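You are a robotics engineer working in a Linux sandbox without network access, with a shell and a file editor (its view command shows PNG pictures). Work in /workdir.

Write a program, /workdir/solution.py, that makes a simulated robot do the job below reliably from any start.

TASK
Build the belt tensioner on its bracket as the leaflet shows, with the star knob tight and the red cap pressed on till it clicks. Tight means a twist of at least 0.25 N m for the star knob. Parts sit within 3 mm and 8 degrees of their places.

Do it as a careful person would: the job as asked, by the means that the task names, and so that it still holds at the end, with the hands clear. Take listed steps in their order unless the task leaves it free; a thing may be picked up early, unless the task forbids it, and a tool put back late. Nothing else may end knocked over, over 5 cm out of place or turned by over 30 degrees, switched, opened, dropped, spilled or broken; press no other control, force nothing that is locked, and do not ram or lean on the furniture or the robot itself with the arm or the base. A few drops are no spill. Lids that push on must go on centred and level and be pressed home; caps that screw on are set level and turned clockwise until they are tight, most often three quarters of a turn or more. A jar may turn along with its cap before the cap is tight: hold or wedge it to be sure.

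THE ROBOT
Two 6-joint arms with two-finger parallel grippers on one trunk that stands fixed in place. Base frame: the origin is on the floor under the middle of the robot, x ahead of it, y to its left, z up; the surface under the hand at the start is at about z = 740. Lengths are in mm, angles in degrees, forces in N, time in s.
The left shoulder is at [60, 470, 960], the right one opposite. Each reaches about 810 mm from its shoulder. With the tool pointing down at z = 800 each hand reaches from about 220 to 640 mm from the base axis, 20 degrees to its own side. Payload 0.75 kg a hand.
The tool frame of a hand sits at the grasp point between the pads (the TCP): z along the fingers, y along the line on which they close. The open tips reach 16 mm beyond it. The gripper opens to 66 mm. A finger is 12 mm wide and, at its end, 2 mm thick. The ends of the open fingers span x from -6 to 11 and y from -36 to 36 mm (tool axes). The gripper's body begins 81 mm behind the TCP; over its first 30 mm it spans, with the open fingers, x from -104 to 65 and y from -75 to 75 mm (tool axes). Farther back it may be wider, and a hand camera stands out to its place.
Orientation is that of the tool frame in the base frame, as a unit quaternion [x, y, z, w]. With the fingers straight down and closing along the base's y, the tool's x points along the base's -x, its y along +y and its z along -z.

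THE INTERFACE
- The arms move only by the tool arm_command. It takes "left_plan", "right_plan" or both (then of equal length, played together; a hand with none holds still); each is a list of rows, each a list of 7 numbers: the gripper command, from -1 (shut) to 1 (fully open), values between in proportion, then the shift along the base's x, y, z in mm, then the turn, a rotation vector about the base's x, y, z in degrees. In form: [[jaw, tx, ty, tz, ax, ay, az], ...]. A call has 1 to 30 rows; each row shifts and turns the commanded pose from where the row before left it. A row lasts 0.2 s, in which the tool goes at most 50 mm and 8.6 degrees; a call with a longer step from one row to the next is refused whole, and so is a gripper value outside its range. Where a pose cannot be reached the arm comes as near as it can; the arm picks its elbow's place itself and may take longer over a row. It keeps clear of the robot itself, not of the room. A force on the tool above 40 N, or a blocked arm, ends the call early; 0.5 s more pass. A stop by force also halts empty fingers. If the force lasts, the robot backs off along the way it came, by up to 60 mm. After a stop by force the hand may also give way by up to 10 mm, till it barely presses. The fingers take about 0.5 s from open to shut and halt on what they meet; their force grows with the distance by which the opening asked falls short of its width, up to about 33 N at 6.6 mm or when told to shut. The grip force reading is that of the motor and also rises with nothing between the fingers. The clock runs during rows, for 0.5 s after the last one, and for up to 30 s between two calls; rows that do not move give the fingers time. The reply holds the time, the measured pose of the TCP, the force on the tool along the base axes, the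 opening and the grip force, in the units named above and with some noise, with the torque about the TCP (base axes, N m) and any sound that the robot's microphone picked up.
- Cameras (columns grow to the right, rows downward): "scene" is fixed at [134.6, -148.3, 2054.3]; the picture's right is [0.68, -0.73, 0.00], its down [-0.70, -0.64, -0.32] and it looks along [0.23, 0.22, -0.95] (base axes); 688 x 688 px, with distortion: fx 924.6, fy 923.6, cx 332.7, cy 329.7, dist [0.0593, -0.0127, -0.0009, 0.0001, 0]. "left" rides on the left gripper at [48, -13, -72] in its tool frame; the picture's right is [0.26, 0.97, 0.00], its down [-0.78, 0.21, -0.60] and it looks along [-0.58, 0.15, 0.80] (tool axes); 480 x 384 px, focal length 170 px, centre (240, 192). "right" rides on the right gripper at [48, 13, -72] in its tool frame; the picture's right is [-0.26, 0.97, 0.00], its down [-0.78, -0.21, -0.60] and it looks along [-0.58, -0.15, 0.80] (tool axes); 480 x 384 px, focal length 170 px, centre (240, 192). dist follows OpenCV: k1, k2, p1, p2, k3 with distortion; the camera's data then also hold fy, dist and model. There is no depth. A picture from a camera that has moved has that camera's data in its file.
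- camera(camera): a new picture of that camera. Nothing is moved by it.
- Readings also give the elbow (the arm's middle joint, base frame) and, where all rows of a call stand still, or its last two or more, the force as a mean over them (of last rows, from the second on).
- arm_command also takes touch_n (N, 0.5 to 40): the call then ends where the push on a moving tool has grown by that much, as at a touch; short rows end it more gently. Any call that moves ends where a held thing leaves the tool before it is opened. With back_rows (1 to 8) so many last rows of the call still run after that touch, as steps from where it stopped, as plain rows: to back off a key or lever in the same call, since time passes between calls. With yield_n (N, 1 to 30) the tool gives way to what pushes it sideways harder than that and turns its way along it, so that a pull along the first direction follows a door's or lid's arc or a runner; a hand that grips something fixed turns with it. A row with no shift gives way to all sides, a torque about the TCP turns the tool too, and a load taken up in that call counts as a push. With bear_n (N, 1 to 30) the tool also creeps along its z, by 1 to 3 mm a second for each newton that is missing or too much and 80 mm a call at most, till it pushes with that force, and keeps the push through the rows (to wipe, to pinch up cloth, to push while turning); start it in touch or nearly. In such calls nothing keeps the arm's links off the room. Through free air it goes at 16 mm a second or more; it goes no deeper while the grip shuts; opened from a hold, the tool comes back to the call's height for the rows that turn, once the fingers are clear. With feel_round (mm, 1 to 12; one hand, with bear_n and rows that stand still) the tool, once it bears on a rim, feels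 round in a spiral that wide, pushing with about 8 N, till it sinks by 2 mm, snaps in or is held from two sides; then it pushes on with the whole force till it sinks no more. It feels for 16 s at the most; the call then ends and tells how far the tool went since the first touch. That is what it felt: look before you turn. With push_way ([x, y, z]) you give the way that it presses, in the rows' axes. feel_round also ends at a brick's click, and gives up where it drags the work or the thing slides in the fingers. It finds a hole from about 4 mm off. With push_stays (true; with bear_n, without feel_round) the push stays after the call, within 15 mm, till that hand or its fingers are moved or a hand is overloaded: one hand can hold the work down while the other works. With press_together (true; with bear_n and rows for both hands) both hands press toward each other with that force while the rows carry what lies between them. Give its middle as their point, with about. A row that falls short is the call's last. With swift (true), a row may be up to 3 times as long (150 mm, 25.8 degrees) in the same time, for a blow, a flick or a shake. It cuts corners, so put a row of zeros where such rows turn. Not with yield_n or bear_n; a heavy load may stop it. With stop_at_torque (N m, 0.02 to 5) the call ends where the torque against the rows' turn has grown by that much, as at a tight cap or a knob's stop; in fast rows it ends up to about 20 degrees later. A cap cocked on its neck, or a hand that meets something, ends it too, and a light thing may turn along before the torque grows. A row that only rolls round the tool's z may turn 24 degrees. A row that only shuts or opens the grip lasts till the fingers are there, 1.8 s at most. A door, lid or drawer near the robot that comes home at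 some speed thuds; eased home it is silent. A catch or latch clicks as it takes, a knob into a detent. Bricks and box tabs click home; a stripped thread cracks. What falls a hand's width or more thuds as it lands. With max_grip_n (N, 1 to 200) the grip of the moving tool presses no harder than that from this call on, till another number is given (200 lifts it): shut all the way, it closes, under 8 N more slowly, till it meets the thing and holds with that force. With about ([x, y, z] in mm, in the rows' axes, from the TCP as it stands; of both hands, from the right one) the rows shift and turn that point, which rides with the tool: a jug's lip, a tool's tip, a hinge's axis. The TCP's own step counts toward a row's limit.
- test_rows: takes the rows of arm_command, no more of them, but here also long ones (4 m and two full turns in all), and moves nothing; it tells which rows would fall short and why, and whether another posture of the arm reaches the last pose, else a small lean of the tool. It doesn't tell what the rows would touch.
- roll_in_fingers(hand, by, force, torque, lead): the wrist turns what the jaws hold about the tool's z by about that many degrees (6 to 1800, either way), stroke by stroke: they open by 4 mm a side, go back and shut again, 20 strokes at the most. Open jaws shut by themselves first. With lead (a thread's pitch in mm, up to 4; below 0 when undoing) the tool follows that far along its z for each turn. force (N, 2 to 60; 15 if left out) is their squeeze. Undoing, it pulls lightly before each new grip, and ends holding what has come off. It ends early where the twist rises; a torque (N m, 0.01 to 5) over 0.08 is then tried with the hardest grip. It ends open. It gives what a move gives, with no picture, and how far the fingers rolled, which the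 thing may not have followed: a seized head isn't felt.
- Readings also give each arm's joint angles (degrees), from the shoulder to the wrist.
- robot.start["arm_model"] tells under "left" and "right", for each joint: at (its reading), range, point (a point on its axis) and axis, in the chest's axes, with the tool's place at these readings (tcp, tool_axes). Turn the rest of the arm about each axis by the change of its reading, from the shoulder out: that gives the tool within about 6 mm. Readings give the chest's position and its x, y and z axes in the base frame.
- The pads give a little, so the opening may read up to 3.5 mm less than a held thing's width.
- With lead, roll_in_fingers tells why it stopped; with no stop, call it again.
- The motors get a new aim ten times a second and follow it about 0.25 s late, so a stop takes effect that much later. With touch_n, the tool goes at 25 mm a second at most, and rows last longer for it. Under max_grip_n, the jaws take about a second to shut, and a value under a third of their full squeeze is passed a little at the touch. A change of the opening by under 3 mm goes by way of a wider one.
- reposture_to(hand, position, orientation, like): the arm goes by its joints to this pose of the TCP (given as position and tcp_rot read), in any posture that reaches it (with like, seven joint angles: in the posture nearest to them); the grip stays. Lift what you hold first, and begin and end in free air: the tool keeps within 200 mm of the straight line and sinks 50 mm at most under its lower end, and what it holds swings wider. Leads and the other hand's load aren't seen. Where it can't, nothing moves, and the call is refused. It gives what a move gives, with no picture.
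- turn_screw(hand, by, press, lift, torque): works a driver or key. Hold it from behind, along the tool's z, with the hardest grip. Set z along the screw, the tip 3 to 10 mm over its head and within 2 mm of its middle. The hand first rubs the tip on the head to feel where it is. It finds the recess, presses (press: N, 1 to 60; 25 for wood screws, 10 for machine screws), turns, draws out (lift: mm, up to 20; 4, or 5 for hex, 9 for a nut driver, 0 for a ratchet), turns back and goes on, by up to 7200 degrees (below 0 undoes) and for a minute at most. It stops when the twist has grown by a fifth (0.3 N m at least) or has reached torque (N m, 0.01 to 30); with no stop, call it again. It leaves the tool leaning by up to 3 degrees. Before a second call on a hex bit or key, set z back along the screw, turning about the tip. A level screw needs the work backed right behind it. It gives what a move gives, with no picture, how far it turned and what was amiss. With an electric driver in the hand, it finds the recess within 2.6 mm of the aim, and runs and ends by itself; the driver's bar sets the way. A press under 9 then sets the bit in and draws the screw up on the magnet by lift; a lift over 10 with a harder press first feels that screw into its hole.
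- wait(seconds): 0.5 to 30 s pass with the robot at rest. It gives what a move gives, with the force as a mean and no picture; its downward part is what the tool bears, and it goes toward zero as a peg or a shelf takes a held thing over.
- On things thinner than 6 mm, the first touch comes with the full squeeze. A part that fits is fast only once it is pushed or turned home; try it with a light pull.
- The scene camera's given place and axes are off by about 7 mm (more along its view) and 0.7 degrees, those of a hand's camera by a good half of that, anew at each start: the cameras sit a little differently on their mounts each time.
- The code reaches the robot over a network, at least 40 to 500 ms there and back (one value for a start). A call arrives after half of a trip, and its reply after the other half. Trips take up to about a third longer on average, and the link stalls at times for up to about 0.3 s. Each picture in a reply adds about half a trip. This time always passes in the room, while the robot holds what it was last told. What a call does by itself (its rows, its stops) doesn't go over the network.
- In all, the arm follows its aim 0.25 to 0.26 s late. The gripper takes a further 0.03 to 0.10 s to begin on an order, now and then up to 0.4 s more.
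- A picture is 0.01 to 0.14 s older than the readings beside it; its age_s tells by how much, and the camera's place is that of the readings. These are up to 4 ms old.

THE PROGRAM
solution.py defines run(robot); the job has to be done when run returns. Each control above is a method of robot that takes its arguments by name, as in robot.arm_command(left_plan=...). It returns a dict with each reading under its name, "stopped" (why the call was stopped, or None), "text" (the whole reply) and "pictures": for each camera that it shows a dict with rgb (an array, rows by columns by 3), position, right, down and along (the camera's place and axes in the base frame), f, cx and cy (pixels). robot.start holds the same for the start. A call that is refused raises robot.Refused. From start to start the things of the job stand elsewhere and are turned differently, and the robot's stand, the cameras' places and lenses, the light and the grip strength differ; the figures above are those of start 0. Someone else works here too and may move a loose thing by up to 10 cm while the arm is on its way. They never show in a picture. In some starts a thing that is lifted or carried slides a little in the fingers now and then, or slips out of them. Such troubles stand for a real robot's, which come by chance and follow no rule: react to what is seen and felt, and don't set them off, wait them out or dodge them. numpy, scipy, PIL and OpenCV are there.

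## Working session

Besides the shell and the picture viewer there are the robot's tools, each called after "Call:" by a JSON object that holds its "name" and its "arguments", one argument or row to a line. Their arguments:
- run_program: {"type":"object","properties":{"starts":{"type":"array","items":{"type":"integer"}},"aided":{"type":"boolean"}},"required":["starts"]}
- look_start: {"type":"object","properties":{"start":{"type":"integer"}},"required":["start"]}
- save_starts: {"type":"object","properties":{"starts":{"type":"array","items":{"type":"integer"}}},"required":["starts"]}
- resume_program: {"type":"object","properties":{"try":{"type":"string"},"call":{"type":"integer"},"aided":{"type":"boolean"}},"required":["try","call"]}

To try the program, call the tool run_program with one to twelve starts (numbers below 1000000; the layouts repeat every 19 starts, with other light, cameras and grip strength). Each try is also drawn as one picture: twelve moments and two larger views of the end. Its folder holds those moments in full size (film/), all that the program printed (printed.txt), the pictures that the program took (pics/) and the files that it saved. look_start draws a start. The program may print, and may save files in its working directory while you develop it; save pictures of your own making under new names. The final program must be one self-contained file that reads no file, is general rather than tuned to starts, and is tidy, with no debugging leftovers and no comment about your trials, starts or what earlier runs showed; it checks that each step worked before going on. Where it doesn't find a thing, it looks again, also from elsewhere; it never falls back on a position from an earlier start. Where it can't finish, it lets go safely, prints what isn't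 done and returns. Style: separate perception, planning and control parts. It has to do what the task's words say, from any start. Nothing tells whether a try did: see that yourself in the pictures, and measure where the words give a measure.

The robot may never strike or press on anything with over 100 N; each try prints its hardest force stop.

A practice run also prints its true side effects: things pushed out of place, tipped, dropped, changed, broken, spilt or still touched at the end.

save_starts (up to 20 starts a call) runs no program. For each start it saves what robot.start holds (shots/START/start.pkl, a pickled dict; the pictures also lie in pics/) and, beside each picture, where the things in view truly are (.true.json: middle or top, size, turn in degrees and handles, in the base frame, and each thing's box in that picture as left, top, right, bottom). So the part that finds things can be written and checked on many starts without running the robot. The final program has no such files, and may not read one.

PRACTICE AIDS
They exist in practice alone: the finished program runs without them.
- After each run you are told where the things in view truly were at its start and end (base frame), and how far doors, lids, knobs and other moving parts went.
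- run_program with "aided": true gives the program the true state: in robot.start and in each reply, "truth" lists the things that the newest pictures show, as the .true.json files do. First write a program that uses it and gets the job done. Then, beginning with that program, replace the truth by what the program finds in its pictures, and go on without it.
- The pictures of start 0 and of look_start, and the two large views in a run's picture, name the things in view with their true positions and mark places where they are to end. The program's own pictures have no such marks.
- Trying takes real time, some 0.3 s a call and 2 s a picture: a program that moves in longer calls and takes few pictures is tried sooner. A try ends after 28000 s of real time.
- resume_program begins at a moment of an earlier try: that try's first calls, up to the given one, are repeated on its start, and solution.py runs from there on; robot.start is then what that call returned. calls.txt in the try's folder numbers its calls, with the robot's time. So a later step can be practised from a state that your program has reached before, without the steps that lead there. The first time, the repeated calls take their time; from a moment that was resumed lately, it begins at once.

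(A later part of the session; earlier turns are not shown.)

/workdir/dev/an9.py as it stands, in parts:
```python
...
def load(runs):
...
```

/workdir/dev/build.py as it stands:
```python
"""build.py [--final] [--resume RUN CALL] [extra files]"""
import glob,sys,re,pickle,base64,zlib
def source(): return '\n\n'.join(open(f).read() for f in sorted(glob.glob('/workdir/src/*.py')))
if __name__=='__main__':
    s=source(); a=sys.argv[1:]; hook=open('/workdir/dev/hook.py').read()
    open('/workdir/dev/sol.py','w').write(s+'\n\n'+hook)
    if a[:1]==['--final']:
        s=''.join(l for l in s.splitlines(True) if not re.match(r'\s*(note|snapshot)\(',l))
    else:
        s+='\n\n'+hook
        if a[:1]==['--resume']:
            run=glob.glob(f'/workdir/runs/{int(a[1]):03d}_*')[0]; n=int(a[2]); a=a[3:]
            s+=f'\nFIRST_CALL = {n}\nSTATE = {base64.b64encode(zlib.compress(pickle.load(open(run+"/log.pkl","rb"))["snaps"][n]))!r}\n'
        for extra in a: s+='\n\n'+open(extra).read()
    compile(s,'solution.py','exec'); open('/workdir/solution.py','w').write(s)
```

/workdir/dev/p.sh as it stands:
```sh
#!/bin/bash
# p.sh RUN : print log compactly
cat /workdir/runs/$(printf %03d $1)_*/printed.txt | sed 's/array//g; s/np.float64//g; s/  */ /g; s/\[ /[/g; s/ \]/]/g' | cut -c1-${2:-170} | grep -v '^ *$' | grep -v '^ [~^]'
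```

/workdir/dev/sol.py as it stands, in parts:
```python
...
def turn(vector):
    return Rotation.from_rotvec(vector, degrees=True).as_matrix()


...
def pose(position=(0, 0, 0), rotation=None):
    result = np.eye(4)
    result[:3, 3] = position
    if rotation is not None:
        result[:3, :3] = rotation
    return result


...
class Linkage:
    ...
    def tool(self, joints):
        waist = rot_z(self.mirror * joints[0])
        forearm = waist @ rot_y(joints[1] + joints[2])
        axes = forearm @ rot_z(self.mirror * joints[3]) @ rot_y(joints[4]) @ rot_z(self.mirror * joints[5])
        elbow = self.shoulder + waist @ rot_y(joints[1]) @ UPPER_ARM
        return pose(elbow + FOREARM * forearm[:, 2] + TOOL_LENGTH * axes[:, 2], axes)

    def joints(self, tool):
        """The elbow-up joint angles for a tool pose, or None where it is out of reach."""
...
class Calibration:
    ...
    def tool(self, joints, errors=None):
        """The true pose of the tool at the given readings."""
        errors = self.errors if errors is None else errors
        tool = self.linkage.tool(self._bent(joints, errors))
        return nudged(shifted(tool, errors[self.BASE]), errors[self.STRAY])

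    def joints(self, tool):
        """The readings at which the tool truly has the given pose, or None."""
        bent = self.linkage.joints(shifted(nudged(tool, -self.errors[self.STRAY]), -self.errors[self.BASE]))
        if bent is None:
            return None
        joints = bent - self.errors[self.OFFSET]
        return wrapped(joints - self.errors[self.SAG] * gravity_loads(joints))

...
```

Call:
{"name": "resume_program", "arguments": {
  "try": "013_start10",
  "call": 132,
  "aided": true
}}

```text
start 10: the program ran to its end; ended at 284 s after 44 calls; force stops 0; side effects: tn knob is still touched; picture: runs/026_start10/film.png
truly, at the start (base frame, mm): flanged bush middle [637.0, 107.0, 750.0], turned 45.0 degrees; tensioner arm middle [576.0, 263.0, 771.0], turned -52.0 degrees; clamp washer middle [376.0, 118.0, 744.0], turned 156.0 degrees; axle spacer middle [444.0, -13.0, 745.0], turned -83.0 degrees; sealed bearing middle [349.0, -54.0, 745.0], turned -8.0 degrees; flanged idler middle [597.0, -97.0, 755.0], turned 65.0 degrees; sealed bearing middle [446.0, -105.0, 745.0], turned -38.0 degrees; star knob middle [469.0, 398.0, 752.0], turned -66.0 degrees; retaining cap middle [433.0, 41.0, 747.0], turned 54.0 degrees
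truly, at the end (base frame, mm): tensioner arm middle [520.0, 51.0, 787.0], turned -90.0 degrees; axle spacer middle [444.0, -13.0, 745.0], turned -83.0 degrees; sealed bearing middle [349.0, -54.0, 745.0], turned -8.0 degrees; flanged idler middle [597.0, -97.0, 755.0], turned 65.0 degrees; sealed bearing middle [446.0, -105.0, 745.0], turned -38.0 degrees; star knob middle [510.0, 100.0, 878.0], turned -113.0 degrees; retaining cap middle [433.0, 41.0, 747.0], turned 54.0 degrees; leaflet middle [828.0, -81.0, 873.0], turned -96.0 degrees
```

```bash
cd /workdir && dev/p.sh 26 200 | sed 's/cmd \[[^]]*\]//'
```

```text
1  j [-0.04 -0.06 -0.01 0.25 0.02 0.21] e [0.1 0.31 0.16 -0.05 0.18 -0.01] [3.5, -3.4, -2.3]
2  j [-0.02 0.02 -0.03 0.28 0.29 0.29] e [0.14 0.48 0.33 0.12 0.11 0.11] [3.1, -4.8, -2.1]
3  j [-0. -0.04 -0.03 0.77 0.78 0.51] e [0.18 0.79 0.48 -0.17 -0.18 0.09] [1.4, -2.3, -2.1]
4  j [0. -0.07 0.06 0.92 0.73 0.59] e [0.24 1.07 0.54 -0.12 0.07 0.21] [4.0, -2.3, -0.9]
5  j [-0.02 -0.1 0.37 1. 0.93 1.02] e [0.32 1.35 0.38 -0. 0.07 -0.02] [2.1, -2.2, 0.3]
6  j [0.13 0. 0.13 1.54 1.63 0.95] e [0.23 1.5 0.77 -0.34 -0.43 0.25] [-4.6, 5.8, -0.1]
7  j [0.19 0.01 0.28 1.45 1.77 1.16] e [0.23 1.74 0.77 -0.05 -0.37 0.24] [-2.9, 3.9, 0.7]
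8  j [0.22 -0.01 0.67 1.49 1.7 1.48] e [0.26 2.01 0.53 0.11 -0.1 0.12] [0.8, -1.7, 2.5]
9  j [0.25 0.44 0.72 1.97 1.76 1.53] e [0.29 1.81 0.63 -0.17 0.04 0.27] [-3.9, 2.4, 0.5]
10  j [0.37 0.76 0.86 1.92 2.3 2.] e [0.23 1.74 0.64 0.08 -0.3 0.] [-3.7, 3.8, 0.9]
11  j [0.36 0.9 0.94 2.18 2.15 1.96] e [0.3 1.85 0.71 0.02 0.05 0.24] [-0.1, 1.1, 1.2]
12  j [0.44 1.36 1.05 2.31 2.76 2.1] e [0.28 1.64 0.75 0.09 -0.36 0.3] [-5.5, 5.9, 0.6]
11  j [0.48 1.45 0.81 2.22 3.02 2.21] e [0.18 1.3 0.84 -0.02 -0.82 -0.01] [-4.7, 5.3, -0.8]
10  j [0.46 1.31 0.99 2.04 2.18 1.83] e [0.14 1.19 0.51 -0.04 -0.18 0.17] [3.9, -3.5, -0.2]
9  j [0.46 1.33 0.92 2.05 2.23 1.81] e [0.08 0.92 0.43 -0.25 -0.43 -0.01] [-3.8, 3.9, -2.1]
8  j [0.49 1.37 0.74 1.93 1.93 1.56] e [-0.01 0.63 0.46 -0.33 -0.33 0.04] [1.8, -2.6, -1.5]
7  j [0.42 1.38 0.41 1.63 2.26 1.49] e [-0. 0.37 0.64 -0.23 -0.86 -0.09] [-2.1, 1.2, -2.6]
6  j [0.42 1.34 0.4 1.65 1.66 1.11] e [-0.06 0.16 0.5 -0.45 -0.46 0.09] [0.7, -1.8, -3.1]
5  j [0.29 1.19 0.39 1.33 1.23 1.03] e [0.01 0.06 0.36 -0.33 -0.23 -0.03] [6.8, -6.8, -2.0]
4  j [0.26 1.2 -0.21 1.32 1.52 0.73] e [-0.02 -0.2 0.81 -0.52 -0.72 0.07] [3.7, -3.9, -3.4]
3  j [0.25 0.92 -0.13 0.88 1.05 0.58] e [-0.07 -0.17 0.58 -0.28 -0.45 0.02] [3.1, -2.8, -3.2]
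2  j [0.24 0.67 -0.06 0.58 0.86 0.67] e [-0.12 -0.17 0.36 -0.18 -0.46 -0.27] [2.9, -3.4, -3.3]
1  j [0.14 0.41 -0.21 0.55 0.74 0.07] e [-0.08 -0.16 0.36 -0.35 -0.54 0.13] [3.2, -2.2, -3.8]
0  j [0.09 0.32 -0.99 0.2 0.78 -0.02] e [-0.09 -0.32 0.99 -0.2 -0.78 0.02] [6.4, -6.4, -2.6]
-1  j [0. 0.05 -0.76 0.08 0.55 -0.03] e [-0.06 -0.3 0.61 -0.28 -0.75 -0.17] [2.2, -2.1, -4.9]
-2  j [-0. -0.3 -0.87 -0.17 0.18 -0.54] e [-0.12 -0.2 0.57 -0.23 -0.58 0.14] [3.8, -4.0, -3.5]
-3  j [-0.06 -0.61 -0.81 -0.36 -0.3 -0.37] e [-0.12 -0.14 0.36 -0.24 -0.3 -0.23] [2.4, -0.7, -3.3]
-4  j [-0.23 -0.96 -1.15 -0.37 -0.47 -0.85] e [-0.01 -0.04 0.55 -0.43 -0.33 0.05] [6.7, -8.0, -1.5]
-3  j [-0.2 -1.14 -1.02 -0.48 -0.28 -0.6] e [0.02 0.39 0.57 -0.12 -0.32 0.] [2.2, -1.4, -2.8]
-2  j [-0.25 -1.1 -0.95 -0.4 -0.31 -0.53] e [0.13 0.6 0.65 0. -0.09 0.13] [6.5, -6.5, -0.2]
-1  j [-0.24 -1.13 -0.73 -0.32 -0.26 -0.52] e [0.18 0.88 0.58 0.12 0.06 0.32] [4.1, -5.2, -0.3]
0  j [-0.2 -1.12 -0.74 -0.05 0.23 -0.09] e [0.2 1.12 0.74 0.05 -0.23 0.09] [-0.5, 0.7, -1.2]
1  j [-0.22 -1.11 -0.23 0.09 0.07 0.09] e [0.28 1.36 0.38 0.11 0.13 0.11] [3.9, -3.5, 0.8]
2  j [-0.18 -1.14 -0.23 0.34 0.81 0.36] e [0.3 1.64 0.53 0.06 -0.41 0.04] [-4.7, 5.3, -1.2]
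3  j [-0.15 -1.1 -0.14 0.75 0.77 0.51] e [0.33 1.85 0.59 -0.15 -0.17 0.09] [-3.0, 3.4, 0.2]
4  j [0.06 -1. 0.01 0.76 0.89 0.98] e [0.18 2. 0.59 0.04 -0.09 -0.18] [0.5, 0.2, 2.5]
5  j [0.11 -0.52 0.13 0.71 1.07 1.11] e [0.19 1.77 0.62 0.29 -0.07 -0.11] [-2.7, 1.8, 0.9]
6  j [0.11 -0.36 0.14 1.28 1.36 1.12] e [0.25 1.86 0.76 -0.08 -0.16 0.08] [-1.8, 1.0, 1.6]
7  j [0.14 -0.01 0.2 1.34 1.63 1.15] e [0.28 1.76 0.85 0.06 -0.23 0.25] [0.9, -0.6, 1.8]
8  j [0.14 0.24 0.48 1.8 1.64 1.19] e [0.34 1.76 0.72 -0.2 -0.04 0.41] [-3.3, 2.6, 0.8]
8  j [0.17 0.19 0.55 1.88 1.72 1.31] e [0.31 1.81 0.65 -0.28 -0.12 0.29] [-1.8, 2.8, 0.5]
8  j [0.17 0.17 0.63 1.88 1.64 1.21] e [0.31 1.83 0.57 -0.28 -0.04 0.39] [-1.7, 1.7, 1.1]
8  j [0.21 0.24 0.55 1.8 1.76 1.25] e [0.27 1.76 0.65 -0.2 -0.16 0.35] [-2.3, 2.0, 2.3]
== call 176 real 94s: end
```

```bash
cd /workdir && cat > dev/an10.py <<'EOF'
import sys; sys.path.insert(0,'/workdir/dev')
from an9 import *
runs=list(map(int,sys.argv[1:]))
R=load(runs)
for r in R:   # command path, backwards from the final command
    T=r['link'].tool(r['cmd']); path=[r['cmd']]
    for row in r['rows'][::-1]:
        T=pose(T[:3,3]-row[1:4],turn(row[4:7]).T@T[:3,:3]); path.append(r['link'].joints(T))
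    r['path']=np.array(path[::-1])
for h in ('left','right'):
    S=[r for r in R if r['h']==h]
    if not S: continue
    for i in range(6):
        out=[]
        for w in ([0,.05,.1,.15,.2,.3,.4,.6] if i!=1 else [.4,.6,.7,.8,.9,1,1.1,1.3]):
            d=[]
            for r in S:
                x=r['prev']['x'] if r['prev'] else r['path'][0][i]
                for c in r['path'][:,i]: x=min(max(x,c-w),c+w)
                r['x']=x; r['res']=r['j'][i]-x
                p=r['prev']
                r['d']=None
                if p and p['prev'] and not r['press'] and not p['press'] and abs(r['j']-p['j']).max()<12: r['d']=r['res']-p['res']; d.append((r['d'],p['d'] if p['d'] is not None else np.nan))
            d=np.array(d); ok=~np.isnan(d[:,1]); out.append(f'{w}:{np.sqrt((d[:,0]**2).mean()):.2f}({np.corrcoef(d[ok].T)[0,1]:.1f})')
        print(h,i,len(d),' '.join(out))
EOF
python3 dev/an10.py 9; python3 dev/an10.py 10 11 12 13 17 21 22 23 26
```

```text
left 0 43 0:0.16(-0.1) 0.05:0.13(-0.2) 0.1:0.11(-0.4) 0.15:0.12(-0.5) 0.2:0.12(-0.4) 0.3:0.12(-0.4) 0.4:0.13(-0.4) 0.6:0.13(-0.4)
left 1 43 0.4:0.40(-0.1) 0.6:0.29(-0.1) 0.7:0.25(-0.2) 0.8:0.22(-0.2) 0.9:0.19(-0.2) 1:0.18(-0.3) 1.1:0.19(-0.3) 1.3:0.23(-0.3)
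left 2 43 0:0.52(-0.3) 0.05:0.46(-0.3) 0.1:0.39(-0.3) 0.15:0.34(-0.3) 0.2:0.28(-0.2) 0.3:0.21(-0.3) 0.4:0.22(-0.5) 0.6:0.27(-0.5)
left 3 43 0:0.24(-0.3) 0.05:0.21(-0.3) 0.1:0.20(-0.4) 0.15:0.20(-0.4) 0.2:0.21(-0.4) 0.3:0.23(-0.3) 0.4:0.27(-0.2) 0.6:0.37(-0.1)
left 4 43 0:0.29(-0.2) 0.05:0.26(-0.3) 0.1:0.24(-0.3) 0.15:0.23(-0.4) 0.2:0.23(-0.4) 0.3:0.24(-0.4) 0.4:0.27(-0.4) 0.6:0.35(-0.3)
left 5 43 0:0.27(-0.4) 0.05:0.26(-0.4) 0.1:0.25(-0.4) 0.15:0.26(-0.4) 0.2:0.27(-0.4) 0.3:0.29(-0.4) 0.4:0.33(-0.4) 0.6:0.41(-0.3)
left 0 140 0:0.10(0.1) 0.05:0.08(0.1) 0.1:0.07(-0.1) 0.15:0.08(-0.2) 0.2:0.10(-0.1) 0.3:0.11(-0.0) 0.4:0.11(-0.0) 0.6:0.11(-0.0)
left 1 140 0.4:0.26(0.2) 0.6:0.19(0.1) 0.7:0.15(0.0) 0.8:0.12(-0.1) 0.9:0.12(-0.2) 1:0.13(-0.1) 1.1:0.17(-0.1) 1.3:0.25(-0.0)
left 2 140 0:0.27(-0.2) 0.05:0.24(-0.3) 0.1:0.23(-0.3) 0.15:0.23(-0.3) 0.2:0.23(-0.3) 0.3:0.25(-0.3) 0.4:0.30(-0.2) 0.6:0.36(-0.1)
left 3 140 0:0.22(-0.2) 0.05:0.21(-0.2) 0.1:0.20(-0.2) 0.15:0.20(-0.2) 0.2:0.21(-0.2) 0.3:0.23(-0.2) 0.4:0.26(-0.2) 0.6:0.32(-0.1)
left 4 140 0:0.31(-0.3) 0.05:0.29(-0.3) 0.1:0.28(-0.3) 0.15:0.28(-0.4) 0.2:0.28(-0.4) 0.3:0.29(-0.3) 0.4:0.30(-0.4) 0.6:0.33(-0.3)
left 5 140 0:0.28(-0.2) 0.05:0.27(-0.2) 0.1:0.27(-0.2) 0.15:0.27(-0.2) 0.2:0.28(-0.2) 0.3:0.29(-0.3) 0.4:0.31(-0.3) 0.6:0.36(-0.3)
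right 0 33 0:0.17(0.1) 0.05:0.14(0.0) 0.1:0.12(-0.1) 0.15:0.12(-0.2) 0.2:0.14(-0.1) 0.3:0.17(-0.1) 0.4:0.20(-0.1) 0.6:0.26(-0.1)
right 1 33 0.4:0.48(0.1) 0.6:0.34(0.1) 0.7:0.28(0.1) 0.8:0.23(0.2) 0.9:0.20(0.1) 1:0.21(0.0) 1.1:0.23(0.1) 1.3:0.33(0.0)
right 2 33 0:0.61(0.0) 0.05:0.56(0.0) 0.1:0.52(0.1) 0.15:0.48(0.1) 0.2:0.44(0.1) 0.3:0.38(0.1) 0.4:0.34(-0.0) 0.6:0.25(-0.1)
right 3 33 0:0.43(-0.2) 0.05:0.42(-0.2) 0.1:0.41(-0.3) 0.15:0.41(-0.4) 0.2:0.42(-0.4) 0.3:0.45(-0.5) 0.4:0.50(-0.6) 0.6:0.62(-0.5)
right 4 33 0:0.39(-0.5) 0.05:0.36(-0.5) 0.1:0.34(-0.4) 0.15:0.32(-0.4) 0.2:0.30(-0.4) 0.3:0.28(-0.4) 0.4:0.28(-0.3) 0.6:0.37(-0.3)
right 5 33 0:0.42(-0.3) 0.05:0.41(-0.3) 0.1:0.40(-0.4) 0.15:0.40(-0.5) 0.2:0.41(-0.5) 0.3:0.44(-0.5) 0.4:0.49(-0.5) 0.6:0.60(-0.4)Traceback (most recent call last):
  File "/workdir/dev/an10.py", line 24, in <module>
    d=np.array(d); ok=~np.isnan(d[:,1]); out.append(f'{w}:{np.sqrt((d[:,0]**2).mean()):.2f}({np.corrcoef(d[ok].T)[0,1]:.1f})')
                                ~^^^^^
IndexError: too many indices for array: array is 1-dimensional, but 2 were indexed
```

```bash
cd /workdir && python3 - <<'EOF'
import sys; sys.path.insert(0,'/workdir/dev')
from an9 import *
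for run,a,b in ((24,341,356),(25,149,158),(26,137,160)):
  R=[r for r in load([run]) if a<=r['n']<=b]; r0=R[0]
  for r in R:
    print(r['n'],'e',r['cmd']-r['j']-r0['cmd']+r0['j'],'tau',r['tau'],r['F'])
  print(r0['j'])
EOF
```

```text
341 e [0. 0. 0. 0. 0. 0.] tau [-0.41  3.1   1.32 -0.02 -0.12 -0.05] [-1.9 -0.9  5.5]
343 e [ 0.    0.25  0.11 -0.07 -0.25  0.  ] tau [-0.11  3.75  0.75  0.01 -0.9  -0.04] [-5.1 -4.9  7.6]
345 e [ 0.    0.49  0.13  0.03 -0.4  -0.26] tau [-0.45  6.1   1.15 -0.01 -1.38 -0.05] [-9.3 -8.5 12.2]
347 e [ 0.    0.94  0.04  0.14 -0.45 -0.32] tau [-0.51  8.91  3.22  0.23 -0.66 -0.09] [-7.6 -6.4 16. ]
349 e [ 0.    1.19  0.14  0.14 -0.68 -0.38] tau [-0.01 10.31  2.54  0.28 -1.79 -0.12] [-12.8 -12.8  19.8]
351 e [ 0.1   1.55  0.12  0.24 -0.71 -0.44] tau [ 0.6  11.36  3.44  0.5  -1.43 -0.1 ] [-10.9 -12.2  21.1]
353 e [ 0.1   1.93  0.08  0.35 -0.84 -0.5 ] tau [-0.54 11.96  2.88  0.19 -2.11 -0.14] [-15.7 -14.5  23.1]
355 e [ 0.1   2.2   0.13  0.35 -0.95 -0.57] tau [-0.09 13.53  3.06  0.36 -2.55 -0.14] [-18.  -17.8  26.3]
[  49.2   54.9   51.1  -14.6   50.5 -158.7]
149 e [0. 0. 0. 0. 0. 0.] tau [ 1.43 -0.78 -2.38  0.02 -1.99  0.03] [-6.3  8.5  1.1]
150 e [-0.1  -0.18  0.91 -0.18 -0.63 -0.13] tau [ 0.01  1.15  0.67  0.07 -0.02 -0.07] [ 0.4 -0.6  2. ]
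151 e [-0.25 -1.79  1.04  0.4  -0.28 -0.87] tau [-1.04  0.13  3.18  0.18  2.26 -0.01] [  9.3 -10.1  -3.1]
153 e [-0.05 -3.13  0.4   0.24  1.76 -0.28] tau [ 0.15 -8.69  1.43  0.08  4.07  0.06] [ 21.1 -16.7 -22.2]
155 e [-0.25  0.11  0.84 -0.12 -0.18  0.47] tau [-0.38  3.88  2.79  0.26  0.66 -0.01] [ 1.9 -2.5  6.2]
156 e [-0.25 -1.56  0.79  0.22  0.08 -0.59] tau [-0.55 -0.38  2.66  0.01  1.74 -0.01] [ 8.5 -8.2 -3.6]
157 e [-0.15 -3.1   0.29 -0.09  1.85  0.01] tau [ 0.14 -7.48  2.17  0.18  3.21  0.09] [ 20.4 -16.1 -19.9]
[ 47.8  55.1  51.5 -27.   70.6 -97.1]
137 e [0. 0. 0. 0. 0. 0.] tau [ 0.38 -0.12  0.94  0.25  0.93  0.02] [ 4.  -2.3 -0.9]
138 e [ 0.06  0.25 -0.05  0.1  -0.1  -0.3 ] tau [-0.23  0.35  0.86  0.13  0.59  0.04] [ 2.1 -2.2  0.3]
139 e [ 0.02  0.5   0.1  -0.1  -0.4  -0.1 ] tau [ 0.82 -0.37 -1.76  0.02 -1.31  0.01] [-4.6  5.8 -0.1]
140 e [ 0.08  0.75  0.25  0.1  -0.4   0.  ] tau [ 0.63  0.2  -0.89  0.07 -0.83  0.  ] [-2.9  3.9  0.7]
141 e [ 0.04  0.9   0.1   0.3  -0.2  -0.1 ] tau [-0.37  1.44  1.18 -0.01  0.32 -0.06] [ 0.8 -1.7  2.5]
142 e [0.1  0.85 0.05 0.   0.   0.1 ] tau [-0.43  0.14 -0.82 -0.2  -0.65  0.  ] [-3.9  2.4  0.5]
143 e [ 0.06  0.7   0.2   0.2  -0.4  -0.2 ] tau [ 0.25  0.24 -0.97 -0.01 -0.88  0.02] [-3.7  3.8  0.9]
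144 e [ 0.12  0.85  0.25  0.1  -0.1   0.  ] tau [ 0.46  0.61  0.16  0.23 -0.17  0.01] [-0.1  1.1  1.2]
145 e [ 0.08  0.7   0.2   0.3  -0.4   0.  ] tau [ 0.5  -0.15 -1.8  -0.   -1.41  0.02] [-5.5  5.9  0.6]
146 e [-0.08  0.35  0.25  0.1  -0.8  -0.3 ] tau [ 0.6  -1.04 -2.16 -0.15 -1.44 -0.02] [-4.7  5.3 -0.8]
147 e [-0.14  0.1   0.1   0.1  -0.3  -0.1 ] tau [-0.03  0.18  1.2   0.12  0.87 -0.02] [ 3.9 -3.5 -0.2]
148 e [-0.2  -0.15 -0.05 -0.1  -0.5  -0.3 ] tau [ 0.27 -1.6  -2.1  -0.21 -1.09  0.02] [-3.8  3.9 -2.1]
149 e [-0.26 -0.4  -0.1  -0.3  -0.4  -0.1 ] tau [-0.35 -0.74  0.21 -0.18  0.42 -0.08] [ 1.8 -2.6 -1.5]
150 e [-0.22 -0.65  0.05 -0.1  -0.8  -0.3 ] tau [-0.24 -1.61 -1.4  -0.33 -0.46 -0.03] [-2.1  1.2 -2.6]
151 e [-0.28 -0.8   0.   -0.2  -0.6  -0.2 ] tau [-0.5  -1.65 -0.56 -0.33  0.26 -0.04] [ 0.7 -1.8 -3.1]
152 e [-0.24 -0.95 -0.15 -0.1  -0.3  -0.4 ] tau [-0.46 -0.57  1.71  0.01  1.68 -0.01] [ 6.8 -6.8 -2. ]
153 e [-0.2 -1.2  0.2 -0.3 -0.7 -0.2] tau [-0.33 -1.66  0.16 -0.19  0.84 -0.02] [ 3.7 -3.9 -3.4]
154 e [-0.26 -1.15  0.05 -0.1  -0.5  -0.2 ] tau [-0.06 -1.62 -0.06 -0.18  0.63 -0.04] [ 3.1 -2.8 -3.2]
155 e [-0.32 -1.3  -0.   -0.1  -0.7  -0.4 ] tau [-0.37 -1.75 -0.12 -0.28  0.61 -0.05] [ 2.9 -3.4 -3.3]
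156 e [-0.28 -1.15 -0.05 -0.2  -0.7  -0.1 ] tau [ 0.25 -2.04 -0.4  -0.17  0.5  -0.05] [ 3.2 -2.2 -3.8]
157 e [-0.34 -1.3   0.4  -0.   -0.8  -0.3 ] tau [-0.45 -1.16  1.19 -0.08  1.49 -0.03] [ 6.4 -6.4 -2.6]
158 e [-0.3  -1.45  0.25 -0.1  -0.9  -0.4 ] tau [-0.15 -2.56 -0.8  -0.31  0.51 -0.05] [ 2.2 -2.1 -4.9]
159 e [-0.26 -1.3   0.1  -0.2  -0.7  -0.1 ] tau [-0.4  -1.76  0.13 -0.22  0.92 -0.03] [ 3.8 -4.  -3.5]
160 e [-0.32 -1.25  0.05 -0.1  -0.6  -0.4 ] tau [ 0.55 -1.75 -0.54 -0.07  0.32 -0.03] [ 2.4 -0.7 -3.3]
[  46.    40.    63.   -21.6   63.5 -124.1]
```

```bash
cd /workdir && cat dev/dims2.py; python3 dev/build.py; python3 dev/dims2.py CAP c_r,c_z 23:322,324 2>&1 | tail -5
```

```text
"""dims2.py kind keys run:call,call run:call ..."""
from dims import *
import glob
kind=globals()[sys.argv[1]]; keys=sys.argv[2].split(','); V=[]
for g,a in enumerate(sys.argv[3:]):
    run,calls=a.split(':'); L=pickle.load(open(glob.glob(f'runs/{int(run):03d}_*')[0]+'/log.pkl','rb'))
    for n in map(int,calls.split(',')):
        o=[l for l in L['log'] if l[0]==n][0][3]; pic=Picture(list(o['pictures'].values())[0]); f=[f for f in L['fits'] if f['n']==n and f['model']==EDGES_OF[kind].__name__][-1]
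        pic.camera=Camera(f['camera'],f['focal'],f['centre']); V.append((g,pic,np.unpackbits(f['hidden']).reshape(384,480)>0,f['camera']@inverse(f['view'])))
ims=[]
for v,F in zip(V,fit_dims(kind,V,keys,[10,10,10,.2,.2,5 if kind.symmetry else .01],[.15,.15,.15,.05,.05,.05])):
    f=EdgeFit(v[1],v[2],EDGES_OF[kind],lambda x:replace(v[1].camera,frame=inverse(nudged(F,x))@v[1].camera.frame),np.eye(6)*1e-4).refine()
    ims.append(draw(f,4,50) if kind is not ARM else draw(f,2,100))
cv2.imwrite('view/a.png',grid(ims,4))
retaining cap c_r=12.66(0.31) c_z=15.78(2.74) med 0.087
  groups [array([434.42,  38.71, 736.99])]
```

```bash
cd /workdir && wc -l src/* && cat src/00_header.py src/10_geometry.py src/20_things.py src/30_robot.py
```

```text
   17 src/00_header.py
   72 src/10_geometry.py
   67 src/20_things.py
   82 src/30_robot.py
  169 src/40_pictures.py
  248 src/45_edges.py
   88 src/50_calibration.py
   73 src/55_sight.py
  172 src/60_planning.py
  144 src/70_control.py
  253 src/80_job.py
 1385 total
"""Builds the belt tensioner on its bracket, in the order of the leaflet.

Perception finds the parts by colour and measures them by fitting their edges. Each hand
calibrates its joints and its camera on the bracket and on its own fingers.
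Planning chooses the hand, the lean of the tool and paths that clear everything on the bench.
Control moves the soft, sticky arms and keeps track of where they have really got to.
The job picks, aligns, seats and checks each part, tightens the knob and presses the cap home.
"""

import itertools
import math
from dataclasses import dataclass, replace

import cv2
import numpy as np
from scipy import ndimage
from scipy.spatial.transform import Rotation
# =====================================================================================
# Geometry helpers (lengths in mm, angles in degrees, poses as 4 x 4 matrices)
# =====================================================================================

UP = np.array([0.0, 0.0, 1.0])


def turn(vector):
    return Rotation.from_rotvec(vector, degrees=True).as_matrix()


def turn_vector(matrix):
    return Rotation.from_matrix(matrix[:3, :3]).as_rotvec(degrees=True)


def rot_y(angle):
    c, s = math.cos(math.radians(angle)), math.sin(math.radians(angle))
    return np.array([[c, 0.0, s], [0.0, 1.0, 0.0], [-s, 0.0, c]])


def rot_z(angle):
    c, s = math.cos(math.radians(angle)), math.sin(math.radians(angle))
    return np.array([[c, -s, 0.0], [s, c, 0.0], [0.0, 0.0, 1.0]])


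def pose(position=(0, 0, 0), rotation=None):
    result = np.eye(4)
    result[:3, 3] = position
    if rotation is not None:
        result[:3, :3] = rotation
    return result


def inverse(frame):
    return pose(-frame[:3, :3].T @ frame[:3, 3], frame[:3, :3].T)


def apply(frame, points):
    return np.asarray(points, float) @ frame[:3, :3].T + frame[:3, 3]


def shifted(frame, shift):
    return pose(frame[:3, 3] + shift, frame[:3, :3])


def nudged(frame, step, pivot=None):
    """The frame shifted by step[:3] and turned by step[3:6] about the pivot, in outer axes."""
    pivot = frame[:3, 3] if pivot is None else pivot
    rotation = turn(step[3:6])
    return pose(pivot + step[:3] + rotation @ (frame[:3, 3] - pivot), rotation @ frame[:3, :3])


def difference(frame, other):
    """The step that nudges other onto frame."""
    return np.r_[frame[:3, 3] - other[:3, 3], turn_vector(frame[:3, :3] @ other[:3, :3].T)]


def length(vector):
    return float(np.linalg.norm(vector))


def heading(vector):
    return math.degrees(math.atan2(vector[1], vector[0]))


def wrapped(angle, period=360.0):
    return (angle + period / 2) % period - period / 2


def lean_of(frame):
    """The angle between a frame's z axis and the vertical."""
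    return math.degrees(math.acos(min(1.0, abs(frame[2, 2]))))
# =====================================================================================
# The things of the job
# =====================================================================================

BENCH = 740.0
WORK_AREA = (190.0, 790.0, -620.0, 640.0)  # x from, x to, y from, y to

# The bracket's frame lies on the bench under the stud, square to the robot.
PLATE_X, PLATE_Y, PLATE_TOP = (-45.0, 45.0), (-130.0, 40.0), 10.0
STUD_TOP, PIN_TOP, COLLAR_TOP = 43.8, 24.0, 15.5

# The tensioner arm's frame lies under its pivot hole, with x toward the axle.
ARM_X, ARM_THICKNESS, ARM_YAW = (-19.0, 108.0), 13.6, -90.0
PIN_AT, ARM_GRIP_AT, AXLE_AT = 42.0, 54.0, 90.0


@dataclass(frozen=True)
class Kind:
    """A kind of part. Its frame lies in the middle of its foot."""
    name: str
    radius: float
    height: float
    grip_width: float
    grip_height: float
    grip_depth: float  # how far up the fingers the grip lies
    symmetry: float = 0.0  # the turn that maps it onto itself; 0 for a round part


BUSH = Kind("flanged bush", 16.0, 19.0, 19.0, 12.5, 3.0)
ARM = Kind("tensioner arm", 17.0, 63.0, 34.0, 6.5, 2.5, 360.0)
WASHER = Kind("clamp washer", 17.0, 8.0, 34.0, 4.5, 1.0)
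KNOB = Kind("star knob", 19.0, 23.0, 36.0, 17.0, 5.0, 60.0)
SPACER = Kind("axle spacer", 9.5, 10.0, 19.0, 5.5, 1.5)
BEARING = Kind("sealed bearing", 16.0, 10.0, 32.0, 5.5, 1.5)
IDLER = Kind("flanged idler", 28.0, 30.0, 56.0, 28.5, 10.0)
CAP = Kind("retaining cap", 13.0, 15.0, 26.0, 8.5, 4.0)


@dataclass(eq=False)
class Part:
    kind: Kind
    frame: np.ndarray

    @property
    def position(self):
        return self.frame[:3, 3]

    @property
    def middle(self):
        return apply(self.frame, (ARM_GRIP_AT if self.kind is ARM else 0.0, 0.0, 0.0))

    def cylinders(self):
        """Cylinders (x, y, radius, top) in the part's frame that together enclose it."""
        if self.kind is not ARM:
            return [(0.0, 0.0, self.kind.radius, self.kind.height)]
        bar = [(x, 0.0, 20.0, ARM_THICKNESS) for x in np.linspace(-6.0, 95.0, 6)]
        return bar + [(AXLE_AT, 0.0, 6.0, ARM.height)]

    def hulls(self):
        """One set of points in the base frame for each of the enclosing cylinders."""
        return [apply(self.frame, cylinder_points(*cylinder)) for cylinder in self.cylinders()]


def cylinder_points(x, y, radius, top, count=12):
    angles = np.linspace(0.0, 2 * math.pi, count, endpoint=False)
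    ring = np.c_[x + radius * np.cos(angles), y + radius * np.sin(angles), np.zeros(count)]
    return np.vstack([ring, ring + top * UP])
# =====================================================================================
# The robot's build
# =====================================================================================

UPPER_ARM, FOREARM, TOOL_LENGTH = np.array([59.55, 0.0, 300.0]), 300.0, 199.7
FULL_GAP = 66.0
PINCH = np.array([2.6, 0.0, 15.4])  # where the fingertips meet, in the tool frame

# Sections through a finger: z, x from, x to, inner and outer face beyond half the gap.
FINGER = np.array([(15.5, -2.0, 7.5, 0.0, 2.5), (8.0, -5.0, 9.5, 0.7, 6.0),
                   (0.0, -8.0, 11.0, 1.5, 9.5), (-12.0, -12.0, 14.0, 2.6, 15.0),
                   (-26.0, -17.0, 17.0, 4.0, 22.0), (-42.0, -23.0, 21.0, 5.5, 30.0),
                   (-58.0, -28.0, 33.0, 5.0, 38.0), (-81.0, -28.0, 28.0, 0.0, 38.0)])
# Boxes (x, y and z spans) round the gripper's body, the hand camera and the block opposite.
HAND_BOXES = (((-38, 38), (-75, 75), (-110, -81)), ((38, 65), (-25, 25), (-90, -66)),
              ((-122, -60), (-25, 25), (-145, -100)))


def finger_sections(gap, side):
    """The corners of one finger's sections in the tool frame (sections x 4 x 3)."""
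    return np.array([[(x, side * (gap / 2 + y), z) for x in (x0, x1) for y in (y0, y1)]
                     for z, x0, x1, y0, y1 in FINGER])


def box_points(spans, step=16.0):
    return np.array(list(itertools.product(
        *(np.linspace(low, high, int((high - low) / step) + 2) for low, high in spans[:2]), spans[2])))


BODY_POINTS = np.vstack([box_points(box) for box in HAND_BOXES])


def hand_points(gap):
    return np.vstack([finger_sections(gap, side).reshape(-1, 3) for side in (-1, 1)] + [BODY_POINTS])


def finger_hulls(tool, gap):
    return [apply(tool, np.vstack(pair)) for side in (-1, 1)
            for pair in zip(finger_sections(gap, side), finger_sections(gap, side)[1:])]


def tool_at(point, lean, yaw, depth=0.0):
    """The tool's pose with its fingers level on both sides of a point, which lies that deep in them.

    The camera is on the side that yaw points to; a positive lean brings it over the point.
    """
    axes = rot_z(yaw) @ rot_y(180.0 - lean) @ rot_z(180.0)
    return pose(point - axes @ (PINCH - depth * UP), axes)


class Linkage:
    """The nominal kinematics of one arm; the left arm mirrors the right one."""

    def __init__(self, shoulder):
        self.shoulder = np.asarray(shoulder, float)
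        self.mirror = -1.0 if shoulder[1] > 0 else 1.0
        self.mount = pose((48.0, 12.8 * self.mirror, -72.3),
                          rot_z(14.85 * self.mirror) @ rot_y(-36.65) @ rot_z(90.0))

    def tool(self, joints):
        waist = rot_z(self.mirror * joints[0])
        forearm = waist @ rot_y(joints[1] + joints[2])
        axes = forearm @ rot_z(self.mirror * joints[3]) @ rot_y(joints[4]) @ rot_z(self.mirror * joints[5])
        elbow = self.shoulder + waist @ rot_y(joints[1]) @ UPPER_ARM
        return pose(elbow + FOREARM * forearm[:, 2] + TOOL_LENGTH * axes[:, 2], axes)

    def joints(self, tool):
        """The elbow-up joint angles for a tool pose, or None where it is out of reach."""
        wrist = tool[:3, 3] - TOOL_LENGTH * tool[:3, 2] - self.shoulder
        upper = math.hypot(UPPER_ARM[0], UPPER_ARM[2])
        cosine = (wrist @ wrist - upper ** 2 - FOREARM ** 2) / (2 * upper * FOREARM)
        if abs(cosine) > 1:
            return None
        bend, crank = math.acos(cosine), math.atan2(UPPER_ARM[0], UPPER_ARM[2])
        shoulder = math.degrees(math.atan2(math.hypot(wrist[0], wrist[1]), wrist[2]) - crank
                                - math.atan2(FOREARM * math.sin(bend), upper + FOREARM * cosine))
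        elbow = math.degrees(bend + crank)
        rest = (rot_z(heading(wrist)) @ rot_y(shoulder + elbow)).T @ tool[:3, :3]
        return np.array([self.mirror * heading(wrist), shoulder, elbow,
                         self.mirror * heading(rest[:, 2]),
                         math.degrees(math.acos(max(-1.0, min(1.0, rest[2, 2])))),
                         self.mirror * heading((-rest[2, 0], rest[2, 1]))])
```

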